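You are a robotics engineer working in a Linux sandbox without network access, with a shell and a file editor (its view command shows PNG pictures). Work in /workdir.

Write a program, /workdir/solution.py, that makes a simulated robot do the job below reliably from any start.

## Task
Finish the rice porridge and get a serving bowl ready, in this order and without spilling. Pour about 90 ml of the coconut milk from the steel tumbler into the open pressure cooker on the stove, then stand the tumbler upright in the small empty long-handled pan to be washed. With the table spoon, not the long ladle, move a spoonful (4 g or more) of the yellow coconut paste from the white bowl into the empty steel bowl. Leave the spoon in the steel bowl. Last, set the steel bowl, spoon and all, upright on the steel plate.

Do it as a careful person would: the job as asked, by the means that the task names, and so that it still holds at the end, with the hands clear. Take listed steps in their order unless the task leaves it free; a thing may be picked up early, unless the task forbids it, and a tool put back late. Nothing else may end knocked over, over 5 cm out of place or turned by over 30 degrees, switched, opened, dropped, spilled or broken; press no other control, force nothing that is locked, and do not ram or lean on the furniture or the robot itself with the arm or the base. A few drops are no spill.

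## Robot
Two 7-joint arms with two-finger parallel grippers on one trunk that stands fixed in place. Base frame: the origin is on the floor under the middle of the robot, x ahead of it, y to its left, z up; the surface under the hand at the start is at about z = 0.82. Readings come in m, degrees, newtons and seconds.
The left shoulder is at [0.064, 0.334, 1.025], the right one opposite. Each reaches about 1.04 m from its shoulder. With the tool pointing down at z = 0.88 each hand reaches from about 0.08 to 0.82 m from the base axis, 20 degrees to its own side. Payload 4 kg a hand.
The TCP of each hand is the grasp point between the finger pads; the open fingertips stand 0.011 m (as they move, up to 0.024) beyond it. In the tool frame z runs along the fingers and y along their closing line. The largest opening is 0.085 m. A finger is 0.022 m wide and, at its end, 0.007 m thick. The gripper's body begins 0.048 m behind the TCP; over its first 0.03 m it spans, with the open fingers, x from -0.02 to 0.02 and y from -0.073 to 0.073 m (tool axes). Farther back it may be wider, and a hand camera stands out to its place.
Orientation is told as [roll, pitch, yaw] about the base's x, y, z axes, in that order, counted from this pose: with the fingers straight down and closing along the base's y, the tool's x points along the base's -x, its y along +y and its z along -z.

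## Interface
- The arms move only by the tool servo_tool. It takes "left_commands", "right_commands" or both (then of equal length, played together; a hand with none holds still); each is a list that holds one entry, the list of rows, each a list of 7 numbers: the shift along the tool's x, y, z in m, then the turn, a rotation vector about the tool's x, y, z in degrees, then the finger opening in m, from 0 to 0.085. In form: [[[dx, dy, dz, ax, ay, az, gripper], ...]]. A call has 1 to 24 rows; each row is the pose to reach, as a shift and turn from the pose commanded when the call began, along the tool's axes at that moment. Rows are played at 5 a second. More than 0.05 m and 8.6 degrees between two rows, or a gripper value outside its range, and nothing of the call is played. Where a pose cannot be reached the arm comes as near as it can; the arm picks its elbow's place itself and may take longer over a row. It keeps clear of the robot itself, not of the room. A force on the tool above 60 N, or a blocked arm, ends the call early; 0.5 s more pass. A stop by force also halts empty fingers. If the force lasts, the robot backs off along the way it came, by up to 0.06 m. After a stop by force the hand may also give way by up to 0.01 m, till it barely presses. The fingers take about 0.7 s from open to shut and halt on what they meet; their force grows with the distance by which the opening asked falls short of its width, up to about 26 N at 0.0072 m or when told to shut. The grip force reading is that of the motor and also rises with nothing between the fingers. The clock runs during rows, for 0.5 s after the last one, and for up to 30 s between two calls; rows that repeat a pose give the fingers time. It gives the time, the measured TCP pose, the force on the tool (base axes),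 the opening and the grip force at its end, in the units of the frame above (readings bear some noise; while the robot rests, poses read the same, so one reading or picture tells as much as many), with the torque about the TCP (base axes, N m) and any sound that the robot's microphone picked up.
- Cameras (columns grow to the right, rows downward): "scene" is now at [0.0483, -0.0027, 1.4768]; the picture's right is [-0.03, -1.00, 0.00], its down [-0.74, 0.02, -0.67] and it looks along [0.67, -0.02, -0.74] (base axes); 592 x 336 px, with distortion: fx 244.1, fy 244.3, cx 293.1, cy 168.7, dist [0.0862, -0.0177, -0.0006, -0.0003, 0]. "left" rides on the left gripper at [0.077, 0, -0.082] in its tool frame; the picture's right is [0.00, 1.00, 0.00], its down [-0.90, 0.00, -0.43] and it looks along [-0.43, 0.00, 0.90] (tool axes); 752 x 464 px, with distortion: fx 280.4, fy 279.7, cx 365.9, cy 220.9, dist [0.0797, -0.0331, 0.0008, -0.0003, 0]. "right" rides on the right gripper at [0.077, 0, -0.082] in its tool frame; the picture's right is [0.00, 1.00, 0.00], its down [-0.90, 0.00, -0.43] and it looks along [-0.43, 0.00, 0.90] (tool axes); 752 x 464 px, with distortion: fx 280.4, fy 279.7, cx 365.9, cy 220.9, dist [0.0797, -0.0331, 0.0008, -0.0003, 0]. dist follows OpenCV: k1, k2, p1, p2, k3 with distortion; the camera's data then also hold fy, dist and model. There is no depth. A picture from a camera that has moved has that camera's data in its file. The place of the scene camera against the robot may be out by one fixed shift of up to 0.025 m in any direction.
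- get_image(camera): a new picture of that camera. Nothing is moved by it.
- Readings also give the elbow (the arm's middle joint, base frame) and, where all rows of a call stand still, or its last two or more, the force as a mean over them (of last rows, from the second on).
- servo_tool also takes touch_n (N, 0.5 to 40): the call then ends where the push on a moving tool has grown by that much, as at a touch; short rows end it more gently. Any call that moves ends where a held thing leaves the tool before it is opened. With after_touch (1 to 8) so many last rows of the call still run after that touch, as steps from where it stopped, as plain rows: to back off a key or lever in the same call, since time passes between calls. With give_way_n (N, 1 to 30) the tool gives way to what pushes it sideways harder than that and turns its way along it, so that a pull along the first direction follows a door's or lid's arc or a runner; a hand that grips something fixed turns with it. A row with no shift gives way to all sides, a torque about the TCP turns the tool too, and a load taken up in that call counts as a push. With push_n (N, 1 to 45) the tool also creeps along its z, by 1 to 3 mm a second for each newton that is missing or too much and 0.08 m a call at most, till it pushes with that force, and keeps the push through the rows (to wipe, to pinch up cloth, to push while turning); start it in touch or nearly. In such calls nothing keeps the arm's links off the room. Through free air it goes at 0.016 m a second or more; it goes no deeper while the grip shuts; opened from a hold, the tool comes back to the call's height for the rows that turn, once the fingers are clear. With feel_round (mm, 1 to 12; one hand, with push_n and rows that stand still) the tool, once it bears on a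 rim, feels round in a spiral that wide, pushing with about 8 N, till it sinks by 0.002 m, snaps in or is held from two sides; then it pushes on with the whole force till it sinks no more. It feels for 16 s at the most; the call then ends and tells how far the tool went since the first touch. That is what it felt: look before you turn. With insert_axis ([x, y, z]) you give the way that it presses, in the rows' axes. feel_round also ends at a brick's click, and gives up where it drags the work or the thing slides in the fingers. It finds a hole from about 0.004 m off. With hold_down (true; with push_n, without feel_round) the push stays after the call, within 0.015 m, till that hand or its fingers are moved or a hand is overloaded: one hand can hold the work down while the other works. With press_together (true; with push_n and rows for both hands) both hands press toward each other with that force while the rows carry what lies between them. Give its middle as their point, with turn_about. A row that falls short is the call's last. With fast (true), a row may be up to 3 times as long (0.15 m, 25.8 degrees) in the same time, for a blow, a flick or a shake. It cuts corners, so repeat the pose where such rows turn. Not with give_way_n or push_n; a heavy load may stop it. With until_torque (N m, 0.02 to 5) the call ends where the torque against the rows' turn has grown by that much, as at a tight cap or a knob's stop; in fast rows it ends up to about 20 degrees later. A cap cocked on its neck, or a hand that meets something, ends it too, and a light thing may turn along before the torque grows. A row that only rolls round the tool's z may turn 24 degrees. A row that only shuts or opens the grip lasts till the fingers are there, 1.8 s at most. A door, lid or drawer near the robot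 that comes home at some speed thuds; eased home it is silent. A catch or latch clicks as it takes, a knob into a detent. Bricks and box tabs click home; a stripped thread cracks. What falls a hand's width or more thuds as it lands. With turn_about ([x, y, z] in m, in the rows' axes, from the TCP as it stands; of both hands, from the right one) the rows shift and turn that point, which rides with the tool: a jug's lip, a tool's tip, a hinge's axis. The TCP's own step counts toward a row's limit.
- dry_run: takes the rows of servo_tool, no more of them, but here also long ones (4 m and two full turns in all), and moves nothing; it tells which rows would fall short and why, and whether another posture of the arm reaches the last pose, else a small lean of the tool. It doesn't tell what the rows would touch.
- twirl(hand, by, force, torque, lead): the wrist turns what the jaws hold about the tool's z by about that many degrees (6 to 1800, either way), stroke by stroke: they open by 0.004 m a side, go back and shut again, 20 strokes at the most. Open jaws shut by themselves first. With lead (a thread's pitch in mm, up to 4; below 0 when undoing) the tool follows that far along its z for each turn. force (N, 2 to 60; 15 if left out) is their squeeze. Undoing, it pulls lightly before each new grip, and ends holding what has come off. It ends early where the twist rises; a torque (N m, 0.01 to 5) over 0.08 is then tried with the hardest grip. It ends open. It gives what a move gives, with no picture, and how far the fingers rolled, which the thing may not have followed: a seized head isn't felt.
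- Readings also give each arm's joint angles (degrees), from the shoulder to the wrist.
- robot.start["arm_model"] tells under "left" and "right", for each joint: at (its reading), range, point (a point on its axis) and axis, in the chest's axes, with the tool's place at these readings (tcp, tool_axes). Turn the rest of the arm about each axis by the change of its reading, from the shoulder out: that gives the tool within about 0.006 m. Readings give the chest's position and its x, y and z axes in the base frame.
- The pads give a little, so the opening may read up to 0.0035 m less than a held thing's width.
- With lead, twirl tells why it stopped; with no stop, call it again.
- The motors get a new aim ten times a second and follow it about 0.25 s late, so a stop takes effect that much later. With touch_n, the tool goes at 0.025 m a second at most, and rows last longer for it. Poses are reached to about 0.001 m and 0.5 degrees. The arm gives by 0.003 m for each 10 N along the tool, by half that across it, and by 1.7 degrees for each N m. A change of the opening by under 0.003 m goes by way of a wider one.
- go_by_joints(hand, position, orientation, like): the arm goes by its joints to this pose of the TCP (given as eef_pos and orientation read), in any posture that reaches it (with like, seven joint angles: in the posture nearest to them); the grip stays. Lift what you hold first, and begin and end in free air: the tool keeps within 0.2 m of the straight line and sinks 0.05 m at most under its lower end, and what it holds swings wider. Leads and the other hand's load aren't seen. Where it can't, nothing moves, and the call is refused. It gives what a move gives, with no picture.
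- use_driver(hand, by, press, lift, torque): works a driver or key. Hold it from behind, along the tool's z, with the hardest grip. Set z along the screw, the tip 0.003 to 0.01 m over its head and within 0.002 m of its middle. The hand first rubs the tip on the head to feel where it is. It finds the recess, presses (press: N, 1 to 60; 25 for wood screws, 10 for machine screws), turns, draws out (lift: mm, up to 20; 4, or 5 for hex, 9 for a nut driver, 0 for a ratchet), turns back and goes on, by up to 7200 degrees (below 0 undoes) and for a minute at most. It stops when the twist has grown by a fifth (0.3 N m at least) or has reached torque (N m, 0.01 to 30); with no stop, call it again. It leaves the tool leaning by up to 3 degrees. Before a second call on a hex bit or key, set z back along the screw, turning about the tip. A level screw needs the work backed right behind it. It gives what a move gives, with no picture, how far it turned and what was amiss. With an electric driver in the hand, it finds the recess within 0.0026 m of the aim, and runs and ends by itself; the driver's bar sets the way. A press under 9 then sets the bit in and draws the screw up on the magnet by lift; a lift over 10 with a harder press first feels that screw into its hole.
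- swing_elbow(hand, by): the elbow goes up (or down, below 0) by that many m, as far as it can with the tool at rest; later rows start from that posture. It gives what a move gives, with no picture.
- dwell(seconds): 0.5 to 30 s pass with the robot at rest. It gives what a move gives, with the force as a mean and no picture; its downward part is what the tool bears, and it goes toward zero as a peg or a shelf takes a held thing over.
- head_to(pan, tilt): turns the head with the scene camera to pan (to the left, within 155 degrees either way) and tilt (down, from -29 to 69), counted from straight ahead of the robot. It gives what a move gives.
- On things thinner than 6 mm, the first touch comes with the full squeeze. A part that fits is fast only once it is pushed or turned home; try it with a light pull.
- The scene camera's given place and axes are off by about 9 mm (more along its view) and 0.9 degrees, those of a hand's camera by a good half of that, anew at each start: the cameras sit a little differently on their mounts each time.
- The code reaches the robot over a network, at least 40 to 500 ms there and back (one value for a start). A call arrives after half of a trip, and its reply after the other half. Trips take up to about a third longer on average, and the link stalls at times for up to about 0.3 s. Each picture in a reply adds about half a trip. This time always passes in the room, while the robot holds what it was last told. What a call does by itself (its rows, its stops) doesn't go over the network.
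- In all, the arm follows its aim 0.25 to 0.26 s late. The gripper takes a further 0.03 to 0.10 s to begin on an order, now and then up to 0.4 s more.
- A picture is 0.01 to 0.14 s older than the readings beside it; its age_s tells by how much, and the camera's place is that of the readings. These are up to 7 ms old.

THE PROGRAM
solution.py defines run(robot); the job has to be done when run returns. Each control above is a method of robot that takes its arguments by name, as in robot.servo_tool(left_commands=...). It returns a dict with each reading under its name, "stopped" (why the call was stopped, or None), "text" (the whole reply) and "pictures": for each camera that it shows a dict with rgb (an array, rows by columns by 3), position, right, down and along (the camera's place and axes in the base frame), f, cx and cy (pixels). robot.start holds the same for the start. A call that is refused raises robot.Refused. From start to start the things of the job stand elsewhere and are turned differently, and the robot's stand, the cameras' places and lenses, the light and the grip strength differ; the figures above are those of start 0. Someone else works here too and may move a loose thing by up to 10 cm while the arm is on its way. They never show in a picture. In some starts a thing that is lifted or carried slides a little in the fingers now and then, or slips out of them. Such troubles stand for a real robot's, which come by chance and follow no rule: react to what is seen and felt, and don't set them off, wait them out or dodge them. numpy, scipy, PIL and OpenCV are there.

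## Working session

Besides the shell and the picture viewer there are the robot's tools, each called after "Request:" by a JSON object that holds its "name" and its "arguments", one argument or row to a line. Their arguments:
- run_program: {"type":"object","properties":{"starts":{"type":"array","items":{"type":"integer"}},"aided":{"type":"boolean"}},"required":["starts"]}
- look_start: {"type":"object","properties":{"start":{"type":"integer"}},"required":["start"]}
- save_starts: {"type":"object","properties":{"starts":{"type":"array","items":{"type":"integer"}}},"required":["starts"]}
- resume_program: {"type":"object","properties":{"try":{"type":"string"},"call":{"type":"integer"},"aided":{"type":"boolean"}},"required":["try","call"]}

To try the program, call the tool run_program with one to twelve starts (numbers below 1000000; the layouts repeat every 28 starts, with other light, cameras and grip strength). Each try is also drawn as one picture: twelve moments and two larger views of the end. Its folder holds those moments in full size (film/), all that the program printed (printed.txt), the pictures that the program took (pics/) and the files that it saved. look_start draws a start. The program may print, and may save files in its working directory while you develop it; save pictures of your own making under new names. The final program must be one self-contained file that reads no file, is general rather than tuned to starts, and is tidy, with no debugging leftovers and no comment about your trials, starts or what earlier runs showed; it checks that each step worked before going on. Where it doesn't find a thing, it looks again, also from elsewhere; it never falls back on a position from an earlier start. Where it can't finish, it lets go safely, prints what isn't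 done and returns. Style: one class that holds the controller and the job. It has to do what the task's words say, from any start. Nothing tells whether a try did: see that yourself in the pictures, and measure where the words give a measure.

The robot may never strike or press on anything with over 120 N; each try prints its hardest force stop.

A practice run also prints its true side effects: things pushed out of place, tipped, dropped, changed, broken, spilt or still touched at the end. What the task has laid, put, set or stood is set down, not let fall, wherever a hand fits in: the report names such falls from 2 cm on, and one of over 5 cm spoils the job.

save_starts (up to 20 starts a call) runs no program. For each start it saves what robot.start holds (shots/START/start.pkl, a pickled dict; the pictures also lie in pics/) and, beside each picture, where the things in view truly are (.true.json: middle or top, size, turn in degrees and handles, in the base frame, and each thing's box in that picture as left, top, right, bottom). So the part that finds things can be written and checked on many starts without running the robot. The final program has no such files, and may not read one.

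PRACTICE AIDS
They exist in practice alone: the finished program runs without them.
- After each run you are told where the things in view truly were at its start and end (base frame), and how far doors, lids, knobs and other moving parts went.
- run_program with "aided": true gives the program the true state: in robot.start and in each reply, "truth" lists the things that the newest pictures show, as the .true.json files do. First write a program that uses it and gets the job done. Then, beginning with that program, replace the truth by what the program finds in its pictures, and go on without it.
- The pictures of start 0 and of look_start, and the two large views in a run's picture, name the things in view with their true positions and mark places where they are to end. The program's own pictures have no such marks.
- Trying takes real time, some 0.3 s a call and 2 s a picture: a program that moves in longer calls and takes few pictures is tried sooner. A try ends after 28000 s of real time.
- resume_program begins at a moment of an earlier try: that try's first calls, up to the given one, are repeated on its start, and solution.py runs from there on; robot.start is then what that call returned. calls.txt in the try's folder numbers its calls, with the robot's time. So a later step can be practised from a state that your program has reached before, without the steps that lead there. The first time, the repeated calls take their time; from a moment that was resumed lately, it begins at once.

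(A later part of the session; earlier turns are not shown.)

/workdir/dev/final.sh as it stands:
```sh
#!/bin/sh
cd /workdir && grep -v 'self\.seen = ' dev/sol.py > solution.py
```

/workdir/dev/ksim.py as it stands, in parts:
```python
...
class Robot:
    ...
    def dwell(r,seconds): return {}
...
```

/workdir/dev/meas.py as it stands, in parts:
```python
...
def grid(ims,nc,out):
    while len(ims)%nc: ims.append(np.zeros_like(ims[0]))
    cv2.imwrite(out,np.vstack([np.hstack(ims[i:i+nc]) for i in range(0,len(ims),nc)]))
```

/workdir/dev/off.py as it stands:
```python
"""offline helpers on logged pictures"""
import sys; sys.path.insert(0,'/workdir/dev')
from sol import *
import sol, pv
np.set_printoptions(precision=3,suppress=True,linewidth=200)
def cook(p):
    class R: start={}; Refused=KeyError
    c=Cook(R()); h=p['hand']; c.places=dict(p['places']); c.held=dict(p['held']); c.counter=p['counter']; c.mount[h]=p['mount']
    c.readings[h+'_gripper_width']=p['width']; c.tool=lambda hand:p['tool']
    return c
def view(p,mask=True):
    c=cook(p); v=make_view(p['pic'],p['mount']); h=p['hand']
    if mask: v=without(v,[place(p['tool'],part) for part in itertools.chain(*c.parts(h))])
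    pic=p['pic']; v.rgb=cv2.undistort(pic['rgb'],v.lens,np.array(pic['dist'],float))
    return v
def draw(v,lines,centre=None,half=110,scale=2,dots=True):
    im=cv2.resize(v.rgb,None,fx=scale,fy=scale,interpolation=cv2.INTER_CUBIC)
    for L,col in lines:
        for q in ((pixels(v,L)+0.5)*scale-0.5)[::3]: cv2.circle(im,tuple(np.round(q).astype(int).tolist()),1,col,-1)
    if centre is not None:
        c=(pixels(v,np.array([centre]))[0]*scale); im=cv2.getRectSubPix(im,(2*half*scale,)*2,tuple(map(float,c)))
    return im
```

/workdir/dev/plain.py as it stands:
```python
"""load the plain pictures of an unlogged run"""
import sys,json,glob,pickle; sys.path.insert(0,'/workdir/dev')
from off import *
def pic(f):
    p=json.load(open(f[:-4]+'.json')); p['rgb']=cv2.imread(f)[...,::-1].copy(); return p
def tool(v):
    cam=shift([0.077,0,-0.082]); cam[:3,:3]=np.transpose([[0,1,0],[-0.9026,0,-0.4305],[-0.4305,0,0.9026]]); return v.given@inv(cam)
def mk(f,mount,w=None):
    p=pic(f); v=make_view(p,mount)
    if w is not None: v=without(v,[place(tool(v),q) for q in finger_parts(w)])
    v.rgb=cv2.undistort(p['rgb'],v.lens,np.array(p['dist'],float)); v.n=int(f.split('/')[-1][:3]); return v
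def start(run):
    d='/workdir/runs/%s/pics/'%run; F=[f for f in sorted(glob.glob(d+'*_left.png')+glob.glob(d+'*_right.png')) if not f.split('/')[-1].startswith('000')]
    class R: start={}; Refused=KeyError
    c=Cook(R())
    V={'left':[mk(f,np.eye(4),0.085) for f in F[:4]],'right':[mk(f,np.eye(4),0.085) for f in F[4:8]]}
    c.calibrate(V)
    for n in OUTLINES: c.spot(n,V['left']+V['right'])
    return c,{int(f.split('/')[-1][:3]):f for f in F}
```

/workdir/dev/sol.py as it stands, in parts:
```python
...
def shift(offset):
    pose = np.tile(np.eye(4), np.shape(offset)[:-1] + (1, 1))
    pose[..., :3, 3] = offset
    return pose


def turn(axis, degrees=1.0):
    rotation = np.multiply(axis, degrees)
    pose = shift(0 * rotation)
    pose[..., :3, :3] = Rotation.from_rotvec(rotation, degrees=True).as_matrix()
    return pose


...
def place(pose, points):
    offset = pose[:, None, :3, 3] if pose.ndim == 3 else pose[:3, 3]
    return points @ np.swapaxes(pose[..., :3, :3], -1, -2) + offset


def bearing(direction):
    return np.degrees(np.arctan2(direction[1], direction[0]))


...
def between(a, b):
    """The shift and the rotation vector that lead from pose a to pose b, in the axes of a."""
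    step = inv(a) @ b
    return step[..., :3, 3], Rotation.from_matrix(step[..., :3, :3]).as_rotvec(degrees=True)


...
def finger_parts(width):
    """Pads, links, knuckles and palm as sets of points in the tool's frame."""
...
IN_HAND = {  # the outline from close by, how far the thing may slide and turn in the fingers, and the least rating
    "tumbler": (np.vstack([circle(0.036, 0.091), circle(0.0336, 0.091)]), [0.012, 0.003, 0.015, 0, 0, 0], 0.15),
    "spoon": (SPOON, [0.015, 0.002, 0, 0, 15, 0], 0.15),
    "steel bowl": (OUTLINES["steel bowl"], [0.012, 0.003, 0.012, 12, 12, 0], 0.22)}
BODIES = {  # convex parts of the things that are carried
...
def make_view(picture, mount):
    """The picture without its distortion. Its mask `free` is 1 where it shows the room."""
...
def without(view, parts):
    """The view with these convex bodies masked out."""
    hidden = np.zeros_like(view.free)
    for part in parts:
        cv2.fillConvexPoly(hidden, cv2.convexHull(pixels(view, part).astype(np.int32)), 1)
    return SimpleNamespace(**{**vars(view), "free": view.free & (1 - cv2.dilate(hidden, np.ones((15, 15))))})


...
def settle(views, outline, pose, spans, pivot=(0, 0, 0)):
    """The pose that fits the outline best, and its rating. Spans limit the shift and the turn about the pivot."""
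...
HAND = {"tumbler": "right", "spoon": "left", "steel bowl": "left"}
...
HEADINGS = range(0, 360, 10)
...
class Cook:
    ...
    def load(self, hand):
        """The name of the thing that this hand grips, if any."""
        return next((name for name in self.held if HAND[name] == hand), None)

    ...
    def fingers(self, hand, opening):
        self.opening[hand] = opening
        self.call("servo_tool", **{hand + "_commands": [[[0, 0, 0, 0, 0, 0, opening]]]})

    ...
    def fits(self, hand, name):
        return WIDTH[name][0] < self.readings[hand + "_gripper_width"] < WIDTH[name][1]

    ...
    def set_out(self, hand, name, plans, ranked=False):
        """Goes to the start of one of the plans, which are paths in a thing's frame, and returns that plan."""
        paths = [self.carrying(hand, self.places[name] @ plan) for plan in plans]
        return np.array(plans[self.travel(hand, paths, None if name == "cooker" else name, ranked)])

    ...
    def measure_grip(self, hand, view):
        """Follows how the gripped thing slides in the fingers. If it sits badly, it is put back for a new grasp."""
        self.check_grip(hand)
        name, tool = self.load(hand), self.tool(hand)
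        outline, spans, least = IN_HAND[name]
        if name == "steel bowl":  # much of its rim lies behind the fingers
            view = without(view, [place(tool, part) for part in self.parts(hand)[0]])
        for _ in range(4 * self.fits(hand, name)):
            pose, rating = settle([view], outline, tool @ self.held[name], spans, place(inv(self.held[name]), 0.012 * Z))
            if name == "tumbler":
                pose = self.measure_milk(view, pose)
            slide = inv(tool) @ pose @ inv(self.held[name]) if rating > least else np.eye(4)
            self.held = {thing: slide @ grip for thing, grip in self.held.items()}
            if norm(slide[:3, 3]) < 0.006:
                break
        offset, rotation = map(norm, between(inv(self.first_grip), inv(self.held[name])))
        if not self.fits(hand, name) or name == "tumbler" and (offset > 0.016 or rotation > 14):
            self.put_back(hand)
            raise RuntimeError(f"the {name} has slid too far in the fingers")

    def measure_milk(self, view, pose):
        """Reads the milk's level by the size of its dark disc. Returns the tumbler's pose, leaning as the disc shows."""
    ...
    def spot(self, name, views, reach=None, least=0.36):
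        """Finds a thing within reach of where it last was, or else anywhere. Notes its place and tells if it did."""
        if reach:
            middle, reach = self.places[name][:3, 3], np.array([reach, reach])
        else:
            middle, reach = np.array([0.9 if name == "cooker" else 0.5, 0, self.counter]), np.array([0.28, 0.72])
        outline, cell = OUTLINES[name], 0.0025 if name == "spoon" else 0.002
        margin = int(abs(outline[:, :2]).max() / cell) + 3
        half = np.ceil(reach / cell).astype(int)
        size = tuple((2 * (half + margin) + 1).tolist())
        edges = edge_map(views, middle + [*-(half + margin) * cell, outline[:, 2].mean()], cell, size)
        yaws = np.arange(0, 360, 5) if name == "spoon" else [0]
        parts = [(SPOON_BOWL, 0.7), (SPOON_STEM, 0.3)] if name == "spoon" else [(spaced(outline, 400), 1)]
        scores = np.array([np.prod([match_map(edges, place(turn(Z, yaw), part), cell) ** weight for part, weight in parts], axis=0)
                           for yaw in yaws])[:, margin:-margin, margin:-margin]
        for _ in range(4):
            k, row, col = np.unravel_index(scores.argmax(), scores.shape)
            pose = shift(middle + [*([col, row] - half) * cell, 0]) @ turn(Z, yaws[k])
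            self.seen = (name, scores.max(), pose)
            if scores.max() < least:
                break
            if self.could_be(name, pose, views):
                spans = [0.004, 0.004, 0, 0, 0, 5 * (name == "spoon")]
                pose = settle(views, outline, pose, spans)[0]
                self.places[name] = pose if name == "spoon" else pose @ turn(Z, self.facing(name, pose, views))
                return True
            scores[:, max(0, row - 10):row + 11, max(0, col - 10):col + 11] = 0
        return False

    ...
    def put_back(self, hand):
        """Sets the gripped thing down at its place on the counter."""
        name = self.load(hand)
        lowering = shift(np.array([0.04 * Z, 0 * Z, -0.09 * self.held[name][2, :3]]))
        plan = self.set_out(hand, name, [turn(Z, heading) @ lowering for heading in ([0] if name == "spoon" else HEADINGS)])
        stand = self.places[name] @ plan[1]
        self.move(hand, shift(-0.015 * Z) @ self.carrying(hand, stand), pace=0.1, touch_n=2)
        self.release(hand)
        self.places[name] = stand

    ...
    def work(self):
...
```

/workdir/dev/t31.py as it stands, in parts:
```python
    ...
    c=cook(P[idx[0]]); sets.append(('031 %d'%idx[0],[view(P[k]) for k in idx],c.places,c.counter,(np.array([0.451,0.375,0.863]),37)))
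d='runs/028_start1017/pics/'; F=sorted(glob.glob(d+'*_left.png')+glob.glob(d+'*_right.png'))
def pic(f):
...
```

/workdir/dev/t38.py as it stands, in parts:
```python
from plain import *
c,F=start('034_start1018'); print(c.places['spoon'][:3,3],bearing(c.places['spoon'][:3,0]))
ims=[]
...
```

View /workdir/out/a.png

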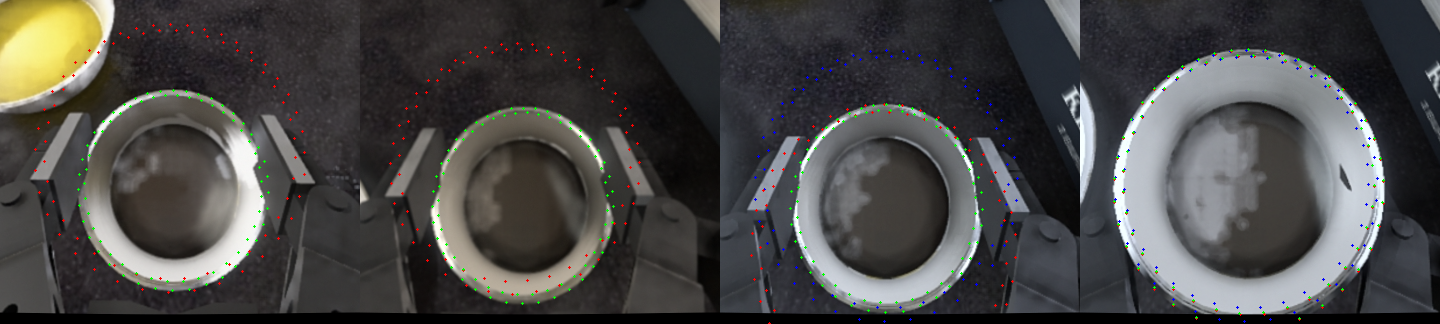

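```bash
cd /workdir && cat > dev/t45.py <<'EOF'
"""ratings of in-hand fits in the logged runs"""
from plain import *
import os,collections
part=int(sys.argv[1]); out=[]
for d in [d for d in sorted(glob.glob('/workdir/runs/0[1-3]*')) if d.split('/')[-1][:3]>='019' and os.path.exists(d+'/pics.pkl')][part::2]:
    try: P=pickle.load(open(d+'/pics.pkl','rb'))
    except Exception: continue
    for k,p in enumerate(P):
        n=next((n for n in p.get('held',{}) if HAND[n]==p['hand']),None)
        if n in ('tumbler','spoon'):
            p['pic']['rgb']=cv2.imdecode(p['pic']['rgb'],1); v=make_view(p['pic'],p['mount']); h=p['held'][n]; O,spans,_=IN_HAND[n]
            q,r=settle([v],O,p['tool']@h,spans,place(inv(h),0.012*Z))
            out.append((n,d.split('/')[-1],k,p['where'],r,p['width'],between(p['tool']@h,q)))
pickle.dump(out,open('/workdir/out/rat%d.pkl'%part,'wb'))
EOF
(OMP_NUM_THREADS=1 python3 dev/t45.py 0 & OMP_NUM_THREADS=1 python3 dev/t45.py 1; wait); python3 - <<'EOF'
import pickle,collections,numpy as np
np.set_printoptions(precision=3,suppress=True)
L=sum((pickle.load(open('/workdir/out/rat%d.pkl'%k,'rb')) for k in (0,1)),[])
D=collections.defaultdict(list)
for n,run,k,w,r,width,d in L:
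    w=[x for x in w if x not in('photo','look','call','f','attempt','work','run','<module>')]
    D[n,'/'.join(w[-2:])].append(r)
for k,v in sorted(D.items()): print(k,len(v),np.percentile(v,[0,5,50,100]))
for n,run,k,w,r,width,d in L:
    if r<(0.28 if n=='tumbler' else 0.22): print(n,run,k,w[-4:],'%.2f'%r,width,d[0]*1000,d[1])
EOF
```

```text
('spoon', 'approach/approach') 57 [0.252 0.286 0.339 0.406]
('spoon', 'lay_spoon/approach') 42 [0.259 0.275 0.312 0.402]
('spoon', 'leave_spoon/pick_up') 2 [0.26  0.261 0.273 0.286]
('spoon', 'move_paste') 61 [0.27  0.274 0.313 0.365]
('spoon', 'move_paste/approach') 89 [0.251 0.29  0.337 0.381]
('spoon', 'move_paste/pick_up') 70 [0.282 0.301 0.372 0.43 ]
('tumbler', 'approach/approach') 13 [0.341 0.342 0.375 0.414]
('tumbler', 'approach/look_for') 52 [0.155 0.221 0.337 0.398]
('tumbler', 'pour_milk') 109 [0.265 0.335 0.378 0.425]
('tumbler', 'pour_milk/approach') 49 [0.308 0.358 0.397 0.426]
('tumbler', 'pour_milk/pick_up') 60 [0.191 0.312 0.377 0.418]
('tumbler', 'stand_on/approach') 70 [0.167 0.218 0.351 0.406]
('tumbler', 'stand_on/pick_up') 6 [0.37  0.372 0.388 0.407]
tumbler 019_start16 14 ['stand_on', 'approach', 'look', 'photo'] 0.22 0.0619 [ 5.2   -0.15   7.125] [-0. -0. -0.]
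tumbler 019_start16 37 ['approach', 'look_for', 'look', 'photo'] 0.25 0.06 [-1.1  0.9  1. ] [-0.  0. -0.]
tumbler 019_start16 38 ['stand_on', 'approach', 'look', 'photo'] 0.26 0.06 [ 2.9   -1.575 -2.125] [0. 0. 0.]
tumbler 019_start16 41 ['approach', 'look_for', 'look', 'photo'] 0.26 0.06 [-1.7   0.7   1.75] [ 0. -0.  0.]
tumbler 019_start16 42 ['stand_on', 'approach', 'look', 'photo'] 0.27 0.06 [ 2.5   -1.525 -2.5  ] [-0.  0.  0.]
tumbler 019_start16 45 ['approach', 'look_for', 'look', 'photo'] 0.24 0.06 [-2.     1.     1.125] [ 0. -0.  0.]
tumbler 019_start16 46 ['stand_on', 'approach', 'look', 'photo'] 0.25 0.06 [ 3.1 -1.7 -2.5] [-0.  0. -0.]
tumbler 019_start16 47 ['stand_on', 'approach', 'look_for', 'photo'] 0.23 0.06 [-0.2  -0.65  2.5 ] [-0. -0. -0.]
tumbler 019_start16 48 ['approach', 'look_for', 'look', 'photo'] 0.22 0.06 [-0.1    0.775  1.5  ] [0. 0. 0.]
tumbler 019_start16 49 ['approach', 'look_for', 'look', 'photo'] 0.25 0.06 [-1.6    0.775  1.125] [-0.  0. -0.]
tumbler 019_start16 51 ['stand_on', 'approach', 'look_for', 'photo'] 0.28 0.06 [ 0.5   -0.575 -0.625] [ 0.  0. -0.]
tumbler 019_start16 52 ['approach', 'look_for', 'look', 'photo'] 0.27 0.06 [-0.4  -0.35 -0.25] [-0. -0.  0.]
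tumbler 019_start16 57 ['approach', 'look_for', 'look', 'photo'] 0.27 0.06 [-1.6  1.   1. ] [-0.  0. -0.]
tumbler 019_start16 59 ['stand_on', 'approach', 'look_for', 'photo'] 0.24 0.0592 [ 2.3   -0.625  2.875] [ 0. -0. -0.]
tumbler 019_start16 77 ['approach', 'look_for', 'look', 'photo'] 0.24 0.0586 [-3.1    0.975  1.   ] [-0. -0. -0.]
tumbler 019_start16 78 ['stand_on', 'approach', 'look', 'photo'] 0.19 0.0586 [ 1.4   -0.475 -0.375] [-0. -0. -0.]
tumbler 019_start16 79 ['stand_on', 'approach', 'look_for', 'photo'] 0.20 0.0586 [1.8  0.05 0.  ] [0. 0. 0.]
tumbler 019_start16 80 ['approach', 'look_for', 'look', 'photo'] 0.24 0.0577 [ 2.    -1.575  5.   ] [-0. -0.  0.]
tumbler 019_start16 81 ['approach', 'look_for', 'look', 'photo'] 0.23 0.0577 [-0.8    1.075  0.   ] [ 0. -0.  0.]
tumbler 019_start16 82 ['stand_on', 'approach', 'look', 'photo'] 0.17 0.056 [ 6.8   1.35 10.  ] [-0.  0. -0.]
tumbler 019_start16 83 ['stand_on', 'approach', 'look_for', 'photo'] 0.16 0.056 [-0.6    0.025  0.   ] [ 0. -0. -0.]
tumbler 020_start16 10 ['f', 'pour_milk', 'pick_up', 'photo'] 0.26 0.0663 [ -6.      0.925 -20.375] [ 0. -0.  0.]
tumbler 020_start16 21 ['attempt', 'f', 'pour_milk', 'photo'] 0.27 0.0618 [4.    0.575 4.625] [ 0. -0.  0.]
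tumbler 020_start16 22 ['stand_on', 'approach', 'look', 'photo'] 0.21 0.0607 [ 6.9   -1.4    8.375] [-0. -0. -0.]
tumbler 020_start16 24 ['stand_on', 'approach', 'look', 'photo'] 0.23 0.0596 [ 5.9   -1.375  1.125] [-0.  0.  0.]
tumbler 020_start16 25 ['stand_on', 'approach', 'look', 'photo'] 0.19 0.0582 [-1.1   -0.45  11.875] [-0. -0.  0.]
tumbler 020_start16 26 ['stand_on', 'approach', 'look', 'photo'] 0.26 0.0571 [1.6   1.025 6.   ] [ 0. -0.  0.]
tumbler 020_start16 27 ['stand_on', 'approach', 'look', 'photo'] 0.27 0.0571 [0.6   1.2   0.375] [ 0. -0. -0.]
tumbler 019_start40 10 ['f', 'pour_milk', 'pick_up', 'photo'] 0.19 0.0674 [ -7.6    -1.625 -16.5  ] [-0.  0.  0.]
```

```bash
cd /workdir && cat > solution.py <<'EOF'
def run(robot):
    print([robot.start['right_'+k] for k in ('eef_pos','gripper_width','grasp_force','force')])
EOF
```

```text
(no output)
```

Request:
{"name": "resume_program", "arguments": {
  "try": "038_start1032",
  "call": 38
}}

```text
start 1032: the program ran to its end; ended at 104 s after 0 calls; force stops 0; side effects: milk tumbler is still touched; picture: runs/039_start1032/film.png
truly, at the start (base frame, m): tumbler of coconut milk middle [0.653, -0.116, 0.866], turned -58.0 degrees; pressure cooker middle [0.893, 0.008, 1.003], turned -90.0 degrees; milk pan middle [0.493, -0.363, 0.869], turned -175.0 degrees; spoon middle [0.351, 0.143, 0.829], turned 90.0 degrees; white bowl of coconut paste middle [0.559, 0.273, 0.85], turned -75.0 degrees; steel bowl middle [0.442, 0.493, 0.845], turned -36.0 degrees; steel plate top [0.45, -0.14, 0.821], turned -90.0 degrees; steel plate middle [0.45, -0.14, 0.83], turned -90.0 degrees; ladle middle [0.418, -0.677, 0.825], turned -89.0 degrees
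truly, at the end (base frame, m): tumbler of coconut milk middle [0.654, -0.116, 0.866], turned -59.0 degrees; pressure cooker middle [0.893, 0.008, 1.003], turned -90.0 degrees; milk pan middle [0.493, -0.363, 0.869], turned -175.0 degrees; spoon middle [0.351, 0.143, 0.829], turned 90.0 degrees; white bowl of coconut paste middle [0.559, 0.273, 0.85], turned -75.0 degrees; steel bowl middle [0.442, 0.493, 0.845], turned -36.0 degrees; steel plate top [0.45, -0.14, 0.821], turned -90.0 degrees; left burner knob middle [0.766, -0.03, 0.873], turned to 0.0 degrees (shut 0.0, open 180.0); lighter button middle [0.817, -0.182, 0.916], slid to -0.0 (shut 0.0, open 0.014); steel plate middle [0.45, -0.14, 0.83], turned -90.0 degrees; gas lighter middle [0.905, -0.189, 0.915], turned -94.0 degrees; right burner knob middle [0.766, -0.341, 0.873], turned to 0.0 degrees (shut 0.0, open 180.0); gas stove middle [0.924, -0.196, 0.867], turned -90.0 degrees; left pan support middle [0.944, 0.0, 0.919], turned -90.0 degrees; left burner head middle [0.944, 0.0, 0.914], turned -90.0 degrees; pressure weight middle [0.835, 0.215, 0.837], turned -90.0 degrees
truly, parts that move: top left drawer unit drawer slides from 0 (shut) to 475 (open) mm: 0 at the start, 0 to 0 on the way, 0 at the end; left burner knob turns from 0 (shut) to 180 (open) degrees: 0 at the start, 0 to 0 on the way, 0 at the end; right burner knob turns from 0 (shut) to 180 (open) degrees: 0 at the start, 0 to 0 on the way, 0 at the end; lighter button slides from 0 (shut) to 14 (open) mm: -0 at the start, -0 to -0 on the way, -0 at the end
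[[0.6532, -0.1181, 0.8823], 0.0647, 40.5, [-0.6, -0.6, 0.8]]
```

Request:
{"name": "resume_program", "arguments": {
  "try": "038_start1032",
  "call": 40,
  "aided": true
}}

```text
start 1032: the program ran to its end; ended at 108 s after 0 calls; force stops 0; side effects: milk tumbler is still touched; picture: runs/040_start1032/film.png
truly, at the start (base frame, m): tumbler of coconut milk middle [0.653, -0.116, 0.866], turned -58.0 degrees; pressure cooker middle [0.893, 0.008, 1.003], turned -90.0 degrees; milk pan middle [0.493, -0.363, 0.869], turned -175.0 degrees; spoon middle [0.351, 0.143, 0.829], turned 90.0 degrees; white bowl of coconut paste middle [0.559, 0.273, 0.85], turned -75.0 degrees; steel bowl middle [0.442, 0.493, 0.845], turned -36.0 degrees; steel plate top [0.45, -0.14, 0.821], turned -90.0 degrees; steel plate middle [0.45, -0.14, 0.83], turned -90.0 degrees; ladle middle [0.418, -0.677, 0.825], turned -89.0 degrees
truly, at the end (base frame, m): tumbler of coconut milk middle [0.645, -0.142, 0.907], turned -59.0 degrees; pressure cooker middle [0.893, 0.008, 1.003], turned -90.0 degrees; milk pan middle [0.493, -0.363, 0.869], turned -175.0 degrees; spoon middle [0.351, 0.143, 0.829], turned 90.0 degrees; white bowl of coconut paste middle [0.559, 0.273, 0.85], turned -75.0 degrees; steel bowl middle [0.442, 0.493, 0.845], turned -36.0 degrees; steel plate top [0.45, -0.14, 0.821], turned -90.0 degrees; left burner knob middle [0.766, -0.03, 0.873], turned to 0.0 degrees (shut 0.0, open 180.0); lighter button middle [0.817, -0.182, 0.916], slid to -0.0 (shut 0.0, open 0.014); steel plate middle [0.45, -0.14, 0.83], turned -90.0 degrees; gas lighter middle [0.905, -0.189, 0.915], turned -94.0 degrees; gas stove middle [0.924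, -0.196, 0.867], turned -90.0 degrees; left burner head middle [0.944, 0.0, 0.914], turned -90.0 degrees; left pan support middle [0.944, 0.0, 0.919], turned -90.0 degrees; right burner head middle [0.943, -0.371, 0.914], turned -90.0 degrees; right pan support middle [0.943, -0.371, 0.919], turned -90.0 degrees
truly, parts that move: left burner knob turns from 0 (shut) to 180 (open) degrees: 0 at the start, 0 to 0 on the way, 0 at the end; lighter button slides from 0 (shut) to 14 (open) mm: -0 at the start, -0 to -0 on the way, -0 at the end
[[0.6444, -0.1445, 0.9228], 0.0647, 40.5, [-0.4, -0.5, -1.4]]
```

```bash
cd /workdir && cp dev/final_v8.py solution.py
```

```text
(no output)
```

```bash
cd /workdir && cat > solution.py <<'EOF'
import cv2
def run(robot):
    print([robot.start.get('right_'+k) for k in ('eef_pos','gripper_width','grasp_force','force')], list(robot.start['pictures']))
    for h,p in robot.start['pictures'].items(): cv2.imwrite('begin_%s.png'%h,p['rgb'][...,::-1])
    r=robot.get_image(camera='right'); cv2.imwrite('next.png',r['pictures']['right']['rgb'][...,::-1])
    r=robot.dwell(seconds=0.6); print([r.get('right_'+k) for k in ('eef_pos','gripper_width','grasp_force','force')])
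EOF
```

```text
(no output)
```

Request:
{"name": "resume_program", "arguments": {
  "try": "038_start1032",
  "call": 43
}}

```text
start 1032: the program ran to its end; ended at 112 s after 2 calls; force stops 0; side effects: milk tumbler is still touched; picture: runs/041_start1032/film.png
truly, at the start (base frame, m): tumbler of coconut milk middle [0.653, -0.116, 0.866], turned -58.0 degrees; pressure cooker middle [0.893, 0.008, 1.003], turned -90.0 degrees; milk pan middle [0.493, -0.363, 0.869], turned -175.0 degrees; spoon middle [0.351, 0.143, 0.829], turned 90.0 degrees; white bowl of coconut paste middle [0.559, 0.273, 0.85], turned -75.0 degrees; steel bowl middle [0.442, 0.493, 0.845], turned -36.0 degrees; steel plate top [0.45, -0.14, 0.821], turned -90.0 degrees; steel plate middle [0.45, -0.14, 0.83], turned -90.0 degrees; ladle middle [0.418, -0.677, 0.825], turned -89.0 degrees
truly, at the end (base frame, m): tumbler of coconut milk middle [0.645, -0.142, 0.907], turned -59.0 degrees; pressure cooker middle [0.893, 0.008, 1.003], turned -90.0 degrees; milk pan middle [0.493, -0.363, 0.869], turned -175.0 degrees; spoon middle [0.351, 0.143, 0.829], turned 90.0 degrees; white bowl of coconut paste middle [0.559, 0.273, 0.85], turned -75.0 degrees; steel bowl middle [0.442, 0.493, 0.845], turned -36.0 degrees; steel plate top [0.45, -0.14, 0.821], turned -90.0 degrees; left burner knob middle [0.766, -0.03, 0.873], turned to 0.0 degrees (shut 0.0, open 180.0); lighter button middle [0.817, -0.182, 0.916], slid to -0.0 (shut 0.0, open 0.014); steel plate middle [0.45, -0.14, 0.83], turned -90.0 degrees; gas lighter middle [0.905, -0.189, 0.915], turned -94.0 degrees; gas stove middle [0.924, -0.196, 0.867], turned -90.0 degrees; left burner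 head middle [0.944, 0.0, 0.914], turned -90.0 degrees; left pan support middle [0.944, 0.0, 0.919], turned -90.0 degrees; right burner head middle [0.943, -0.371, 0.914], turned -90.0 degrees; right pan support middle [0.943, -0.371, 0.919], turned -90.0 degrees
truly, parts that move: left burner knob turns from 0 (shut) to 180 (open) degrees: 0 at the start, 0 to 0 on the way, 0 at the end; lighter button slides from 0 (shut) to 14 (open) mm: -0 at the start, -0 to -0 on the way, -0 at the end
[[0.6444, -0.1443, 0.923], 0.0647, 40.5, [0.4, -0.7, -2.0]] ['right']
[[0.6444, -0.1443, 0.923], 0.0647, 40.1, [0.1, -0.3, -1.9]]
```

```bash
cd /workdir && cp dev/final_v8.py solution.py; ls runs/041_start1032 runs/041_start1032/pics; cat runs/041_start1032/calls.txt | tail -12
```

```text
runs/041_start1032:
begin_right.png
calls.txt
film
film.png
next.png
pics
printed.txt
solution.py

runs/041_start1032/pics:
060_right.json
060_right.png
061_right.json
061_right.png
34 95.6 s servo_tool
35 97.2 s dwell
36 97.5 s get_image
37 101.8 s servo_tool
38 103.8 s servo_tool
39 106.0 s servo_tool
40 107.5 s dwell
41 107.9 s get_image
42 109.7 s dwell
43 110.1 s get_image
44 110.6 s get_image
45 112.2 s dwell
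```

```bash
cd /workdir && python3 - <<'EOF'
import cv2,numpy as np
F=['runs/038_start1032/pics/058_right.png','runs/041_start1032/begin_right.png','runs/041_start1032/next.png']
cv2.imwrite('out/a.png',np.hstack([cv2.putText(cv2.imread(f)[60:,150:600].copy(),f[5:8]+' '+f.split('/')[-1],(4,18),0,.6,(0,255,255),2) for f in F]))
EOF
cat runs/038_start1032/pics/058_right.json; echo; cat runs/041_start1032/pics/061_right.json; echo; cat runs/038_start1036/pics/076_right.json
```

```text
{"position": [0.6377, -0.162, 1.0321], "right": [0.9413, -0.3376, 0.0022], "down": [-0.2984, -0.8349, -0.4626], "along": [0.158, 0.4347, -0.8866], "f": 280.4, "cx": 365.9, "cy": 220.9, "fy": 279.7, "dist": [0.0797, -0.0331, 0.0008, -0.0003, 0], "model": "radial", "age_s": 0.037}
{"position": [0.6379, -0.1619, 1.0325], "right": [0.9411, -0.3381, 0.0021], "down": [-0.2989, -0.8351, -0.4619], "along": [0.1579, 0.4341, -0.887], "f": 280.4, "cx": 365.9, "cy": 220.9, "fy": 279.7, "dist": [0.0797, -0.0331, 0.0008, -0.0003, 0], "model": "radial", "age_s": 0.033}
{"position": [0.5504, -0.1608, 1.0321], "right": [0.985, -0.1729, -0.005], "down": [-0.1557, -0.8741, -0.4601], "along": [0.0752, 0.454, -0.8879], "f": 280.4, "cx": 365.9, "cy": 220.9, "fy": 279.7, "dist": [0.0797, -0.0331, 0.0008, -0.0003, 0], "model": "radial", "age_s": 0.031}
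```

View /workdir/out/a.png

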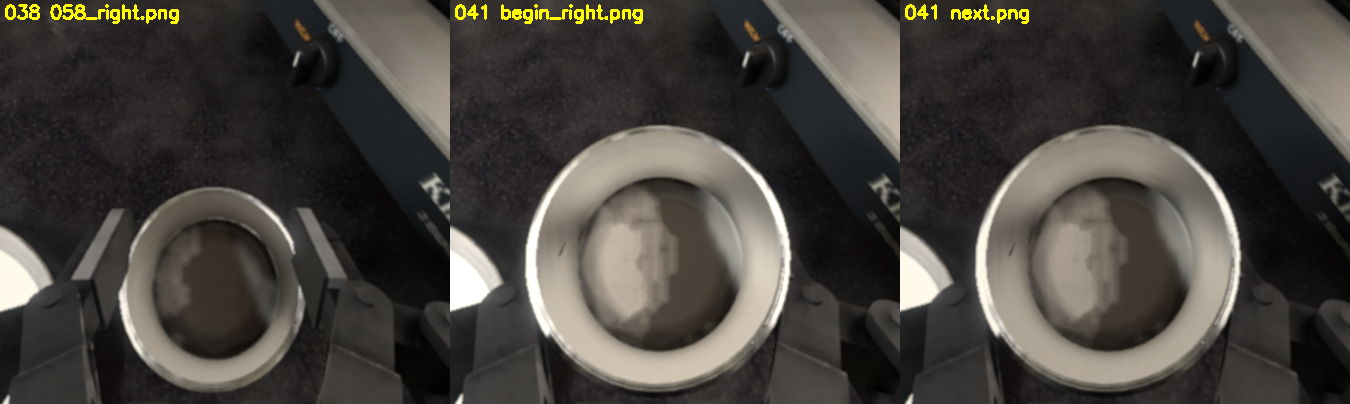

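```bash
cd /workdir && cat > dev/t46.py <<'EOF'
from plain import *
part=int(sys.argv[1]); out=[]
O,spans,_=IN_HAND['steel bowl']
for s in [s for s in pickle.load(open('/workdir/out/bowlgrips.pkl','rb')) if s['run'][:3]>='014'][part::2]:
    s['pic']['rgb']=cv2.imdecode(s['pic']['rgb'],1); t=s['tool']; h=s['held']['steel bowl']
    v=without(make_view(s['pic'],s['mount']),[place(t,q) for q in finger_parts(s['width'])])
    out.append((s['run'],s['k'],'pick_up' in s['where'][-2:],settle([v],O,t@h,spans,place(inv(h),0.012*Z))[1]))
pickle.dump(out,open('/workdir/out/ratb%d.pkl'%part,'wb'))
EOF
(OMP_NUM_THREADS=1 python3 dev/t46.py 0 & OMP_NUM_THREADS=1 python3 dev/t46.py 1; wait); python3 - <<'EOF'
import pickle,numpy as np
np.set_printoptions(precision=3,suppress=True)
B=sum((pickle.load(open('/workdir/out/ratb%d.pkl'%k,'rb')) for k in (0,1)),[])
for f in (True,False):
    v=[r for _,_,p,r in B if p==f]; print('bowl at pick-up' if f else 'bowl later',len(v),np.percentile(v,[0,1,5,50,100]))
print([(a,b,round(float(r),2)) for a,b,p,r in B if r<0.29])
L=sum((pickle.load(open('/workdir/out/rat%d.pkl'%k,'rb')) for k in (0,1)),[])
v=[r for n,run,k,w,r,width,d in L if n=='tumbler' and run[4:] not in('start16','start40')]; print('tumbler',len(v),np.percentile(v,[0,1,5,50,100]))
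EOF
```

```text
bowl at pick-up 100 [0.275 0.29  0.321 0.398 0.528]
bowl later 84 [0.269 0.273 0.296 0.386 0.475]
[('020_start46', 29, 0.27), ('023_start35', 29, 0.29), ('024_start74', 46, 0.27), ('032_start100', 38, 0.27)]
tumbler 249 [0.286 0.298 0.336 0.379 0.426]
```

```bash
cd /workdir && cat > dev/t47.py <<'EOF'
from plain import *
O,spans,_=IN_HAND['steel bowl']; ims=[]
for run,N in (('034_start1018',(183,186,191,197,201)),('028_start1017',None)):
    c,F=start(run)
    if N is None:
        L=sorted(F); k=L.index(157); N=L[k-4:k+1]
    print(run,N)
    for n in N:
        v=mk(F[n],c.mount['left']); t=tool(v); print(n,t[:3,3])
        ims.append(cv2.putText(cv2.resize(v.rgb,None,fx=.4,fy=.4,interpolation=cv2.INTER_AREA),run[-4:]+' %d'%n,(4,18),0,.6,(255,255,0),2))
pv.grid(ims,5,'/workdir/out/a.png')
EOF
python3 dev/t47.py
```

```text
034_start1018 (183, 186, 191, 197, 201)
183 [0.491 0.324 1.011]
186 [0.516 0.315 0.933]
191 [0.537 0.302 0.909]
197 [0.52  0.237 0.978]
201 [0.407 0.271 0.997]
028_start1017 [139, 143, 148, 151, 157]
139 [0.499 0.397 0.988]
143 [0.498 0.397 1.047]
148 [0.572 0.463 1.011]
151 [0.551 0.48  0.935]
157 [0.53  0.49  0.909]
```

View /workdir/out/a.png

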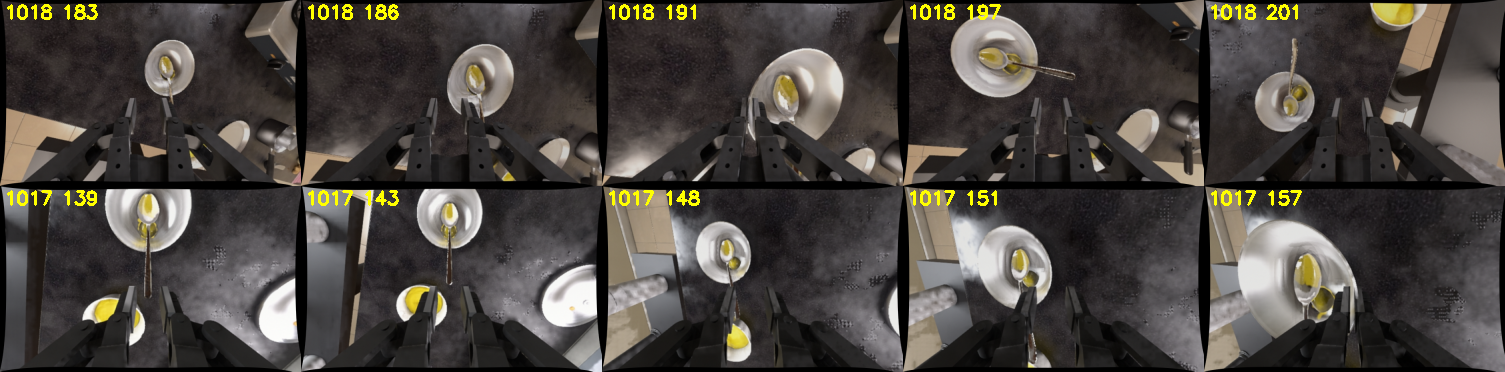

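```bash
cd /workdir && cat > dev/t48.py <<'EOF'
from plain import *
O,spans,_=IN_HAND['steel bowl']
for run,a,b in (('034_start1018',186,191),('028_start1017',151,157),('034_start1026',151,157)):
    c,F=start(run); v=mk(F[a],c.mount['left'],0.03); c.spot('steel bowl',[v],0.1)
    t=tool(v); grasp=t@shift(0.07*Z); grip=inv(grasp)@c.places['steel bowl']; first=grip@turn(Z,bearing(grip[1,:3])+90)
    v=mk(F[b],c.mount['left'],0.0026); t=tool(v); h=first
    for it in range(3):
        p,r=settle([v],O,t@h,spans,place(inv(h),0.012*Z)); h=inv(t)@p
        print(run,between(first,h),'%.2f'%r,'offset %.4f rot %.1f'%tuple(map(norm,between(inv(first),inv(h)))),place(inv(first),0.012*Z),place(inv(h),0.012*Z))
# how large is that offset for all logged bowl grips
S=[s for s in pickle.load(open('/workdir/out/bowlgrips.pkl','rb')) if s['run'][:3]>='022'][::2]; out=[]
for s in S:
    s['pic']['rgb']=cv2.imdecode(s['pic']['rgb'],1); t=s['tool']; h=s['held']['steel bowl']
    v=without(make_view(s['pic'],s['mount']),[place(t,q) for q in finger_parts(s['width'])])
    p,r=settle([v],O,t@h,spans,place(inv(h),0.012*Z)); h=inv(t)@p
    out.append([*map(norm,between(inv(s['first']),inv(h))),place(inv(h),0*Z)[2]])
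a=np.array(out)*[1000,1,1000]; print(np.sort(a[:,0]).round(0)); print(np.sort(a[:,1]).round(0)); print(np.sort(a[:,2]).round(0))
EOF
python3 dev/t48.py
```

```text
034_start1018 (array([0.002, 0.001, 0.002]), array([-0.9, -0.9,  0. ])) 0.48 offset 0.0021 rot 1.3 [-0.     0.059  0.036] [-0.002  0.058  0.035]
034_start1018 (array([0.002, 0.001, 0.002]), array([-0.9, -0.9,  0. ])) 0.48 offset 0.0021 rot 1.3 [-0.     0.059  0.036] [-0.002  0.058  0.035]
034_start1018 (array([0.002, 0.001, 0.002]), array([-0.9, -0.9,  0. ])) 0.48 offset 0.0021 rot 1.3 [-0.     0.059  0.036] [-0.002  0.058  0.035]
028_start1017 (array([0.007, 0.001, 0.   ]), array([ 3.6,  0.6, -0. ])) 0.31 offset 0.0090 rot 3.6 [ 0.003 -0.061  0.039] [-0.005 -0.059  0.042]
028_start1017 (array([ 0.007,  0.002, -0.   ]), array([ 4.5  ,  0.6  , -0.005])) 0.32 offset 0.0098 rot 4.5 [ 0.003 -0.061  0.039] [-0.005 -0.06   0.044]
028_start1017 (array([ 0.007,  0.002, -0.   ]), array([ 4.5  ,  0.6  , -0.005])) 0.32 offset 0.0098 rot 4.5 [ 0.003 -0.061  0.039] [-0.005 -0.06   0.044]
034_start1026 (array([ 0.002,  0.009, -0.014]), array([11.1, -2.4, -0. ])) 0.37 offset 0.0038 rot 11.4 [0.001 0.059 0.04 ] [0.001 0.06  0.044]
034_start1026 (array([ 0.003,  0.008, -0.015]), array([10.2  , -3.296, -0.106])) 0.39 offset 0.0053 rot 10.7 [0.001 0.059 0.04 ] [0.001 0.06  0.045]
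034_start1026 (array([ 0.003,  0.007, -0.016]), array([ 9.301, -3.295, -0.132])) 0.40 offset 0.0071 rot 9.9 [0.001 0.059 0.04 ] [0.001 0.06  0.047]
[ 1.  1.  1.  2.  2.  2.  2.  2.  2.  2.  3.  3.  3.  3.  3.  3.  3.  4.  4.  4.  4.  4.  4.  4.  4.  4.  5.  5.  5.  5.  5.  5.  5.  5.  6.  6.  6.  6.  6.  7.  7.  7.  7.  7.  7.  7.  8.  8.  8.
  8.  8.  9. 10. 10. 11. 12. 13. 13. 13. 13. 17.]
[ 1.  1.  1.  1.  1.  1.  1.  1.  1.  1.  1.  1.  1.  1.  1.  1.  1.  1.  1.  1.  2.  2.  2.  2.  2.  2.  2.  2.  2.  2.  2.  2.  2.  2.  2.  3.  3.  3.  3.  3.  3.  3.  3.  3.  3.  3.  4.  4.  4.
  4.  4.  4.  5.  5.  5.  5.  5.  5.  5. 11. 11.]
[46. 48. 48. 49. 50. 50. 50. 51. 51. 51. 51. 51. 51. 51. 52. 52. 52. 52. 52. 52. 52. 52. 52. 52. 53. 53. 53. 53. 54. 54. 54. 54. 54. 54. 54. 55. 55. 55. 55. 55. 55. 55. 55. 56. 56. 57. 57. 57. 57.
 58. 59. 59. 59. 60. 60. 61. 63. 63. 63. 64. 68.]
```

```bash
cd /workdir && python3 - <<'EOF'
s=open('dev/sol.py').read()
def rep(a,b):
    global s
    assert s.count(a)==1,(a,s.count(a)); s=s.replace(a,b)
rep("[0.012, 0.003, 0.015, 0, 0, 0], 0.15)","[0.012, 0.003, 0.015, 0, 0, 0], 0.23)")
rep("[0.012, 0.003, 0.012, 12, 12, 0], 0.22)","[0.012, 0.003, 0.012, 12, 12, 0], 0.2)")
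rep('''        """Follows how the gripped thing slides in the fingers. If it sits badly, it is put back for a new grasp."""
''','''        """Follows how the gripped thing slides in the fingers.

        If it sits badly, or is not seen near where it last sat, it is put back for a new grasp.
        """
''')
rep('''        for _ in range(4 * self.fits(hand, name)):
            pose, rating = settle([view], outline, tool @ self.held[name], spans, place(inv(self.held[name]), 0.012 * Z))
            if name == "tumbler":
                pose = self.measure_milk(view, pose)
            slide = inv(tool) @ pose @ inv(self.held[name]) if rating > least else np.eye(4)
''','''        for _ in range(4):
            pose, rating = settle([view], outline, tool @ self.held[name], spans, place(inv(self.held[name]), 0.012 * Z))
            if rating < least:
                break
            if name == "tumbler":
                pose = self.measure_milk(view, pose)
            slide = inv(tool) @ pose @ inv(self.held[name])
''')
rep('''        if not self.fits(hand, name) or name == "tumbler" and (offset''','''        if rating < least or not self.fits(hand, name) or name == "tumbler" and (offset''')
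rep('''        """Sets the gripped thing down at its place on the counter."""
        name = self.load(hand)
        lowering = shift(np.array([0.04 * Z, 0 * Z, -0.09 * self.held[name][2, :3]]))
        plan = self.set_out(hand, name, [turn(Z, heading) @ lowering for heading in ([0] if name == "spoon" else HEADINGS)])
        stand = self.places[name] @ plan[1]
        self.move(hand, shift(-0.015 * Z) @''','''        """Sets the gripped thing down at its place on the counter. The tumbler may also go where it was lifted to."""
        name = self.load(hand)
        back = -self.held[name][2, :3]
        lowering = shift(np.array([0.04 * Z, 0 * Z, 0.09 * back]))
        asides = [0 * Z, 0.03 * back * [1, 1, 0]] if name == "tumbler" else [0 * Z]
        headings = [0] if name == "spoon" else HEADINGS
        plan = self.set_out(hand, name, [turn(Z, heading) @ shift(aside) @ lowering for aside in asides for heading in headings])
        stand = self.places[name] @ plan[1]
        self.move(hand, shift(-0.03 * Z) @''')
open('dev/sol.py','w').write(s)
EOF
sed -n '/def measure_grip/,/def measure_milk/p;/def put_back/,/def stand_on/p' dev/sol.py
cat > dev/inject4.py <<'EOF'


# ---- experiment: the fingers are made to take the tumbler much higher than believed, to try the grip check
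class Inj(Dev):
    todo=True
    def move(s,hand,*goals,**k):
        if s.todo and s.load(hand)=='tumbler' and k.get('pace')==0.25:
            s.todo=False; r=np.random.default_rng(int(abs(s.robot.start['left_joint angles'][0]*10)+abs(s.robot.start['right_joint angles'][1]*100)))
            up=r.choice([0.022,0.03,0.036,0.039]); print('experiment: grip %.3f higher'%up)
            H=s.held; s.held={}; s.fingers(hand,0.08); super().move(hand,shift(up*Z)@s.tool(hand),pace=0.2); s.fingers(hand,0.0); s.held=H
            print('width',s.readings[hand+'_gripper_width'])
        return super().move(hand,*goals,**k)
    def move_paste(s): pass
    def leave_spoon(s): pass
    def serve_bowl(s): pass
def run(robot):
    c=Inj(robot)
    try: c.work()
    finally: pickle.dump(_P,open('pics.pkl','wb'))
EOF
cat dev/sol.py dev/log.py dev/inject4.py > solution.py; python3 -m py_compile solution.py
```

```text
    def measure_grip(self, hand, view):
        """Follows how the gripped thing slides in the fingers.

        If it sits badly, or is not seen near where it last sat, it is put back for a new grasp.
        """
        self.check_grip(hand)
        name, tool = self.load(hand), self.tool(hand)
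        outline, spans, least = IN_HAND[name]
        if name == "steel bowl":  # much of its rim lies behind the fingers
            view = without(view, [place(tool, part) for part in self.parts(hand)[0]])
        for _ in range(4):
            pose, rating = settle([view], outline, tool @ self.held[name], spans, place(inv(self.held[name]), 0.012 * Z))
            if rating < least:
                break
            if name == "tumbler":
                pose = self.measure_milk(view, pose)
            slide = inv(tool) @ pose @ inv(self.held[name])
            self.held = {thing: slide @ grip for thing, grip in self.held.items()}
            if norm(slide[:3, 3]) < 0.006:
                break
        offset, rotation = map(norm, between(inv(self.first_grip), inv(self.held[name])))
        if rating < least or not self.fits(hand, name) or name == "tumbler" and (offset > 0.016 or rotation > 14):
            self.put_back(hand)
            raise RuntimeError(f"the {name} has slid too far in the fingers")

    def measure_milk(self, view, pose):
    def put_back(self, hand):
        """Sets the gripped thing down at its place on the counter. The tumbler may also go where it was lifted to."""
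        name = self.load(hand)
        back = -self.held[name][2, :3]
        lowering = shift(np.array([0.04 * Z, 0 * Z, 0.09 * back]))
        asides = [0 * Z, 0.03 * back * [1, 1, 0]] if name == "tumbler" else [0 * Z]
        headings = [0] if name == "spoon" else HEADINGS
        plan = self.set_out(hand, name, [turn(Z, heading) @ shift(aside) @ lowering for aside in asides for heading in headings])
        stand = self.places[name] @ plan[1]
        self.move(hand, shift(-0.03 * Z) @ self.carrying(hand, stand), pace=0.1, touch_n=2)
        self.release(hand)
        self.places[name] = stand

    def stand_on(self, name, base, floor, leeway):
```

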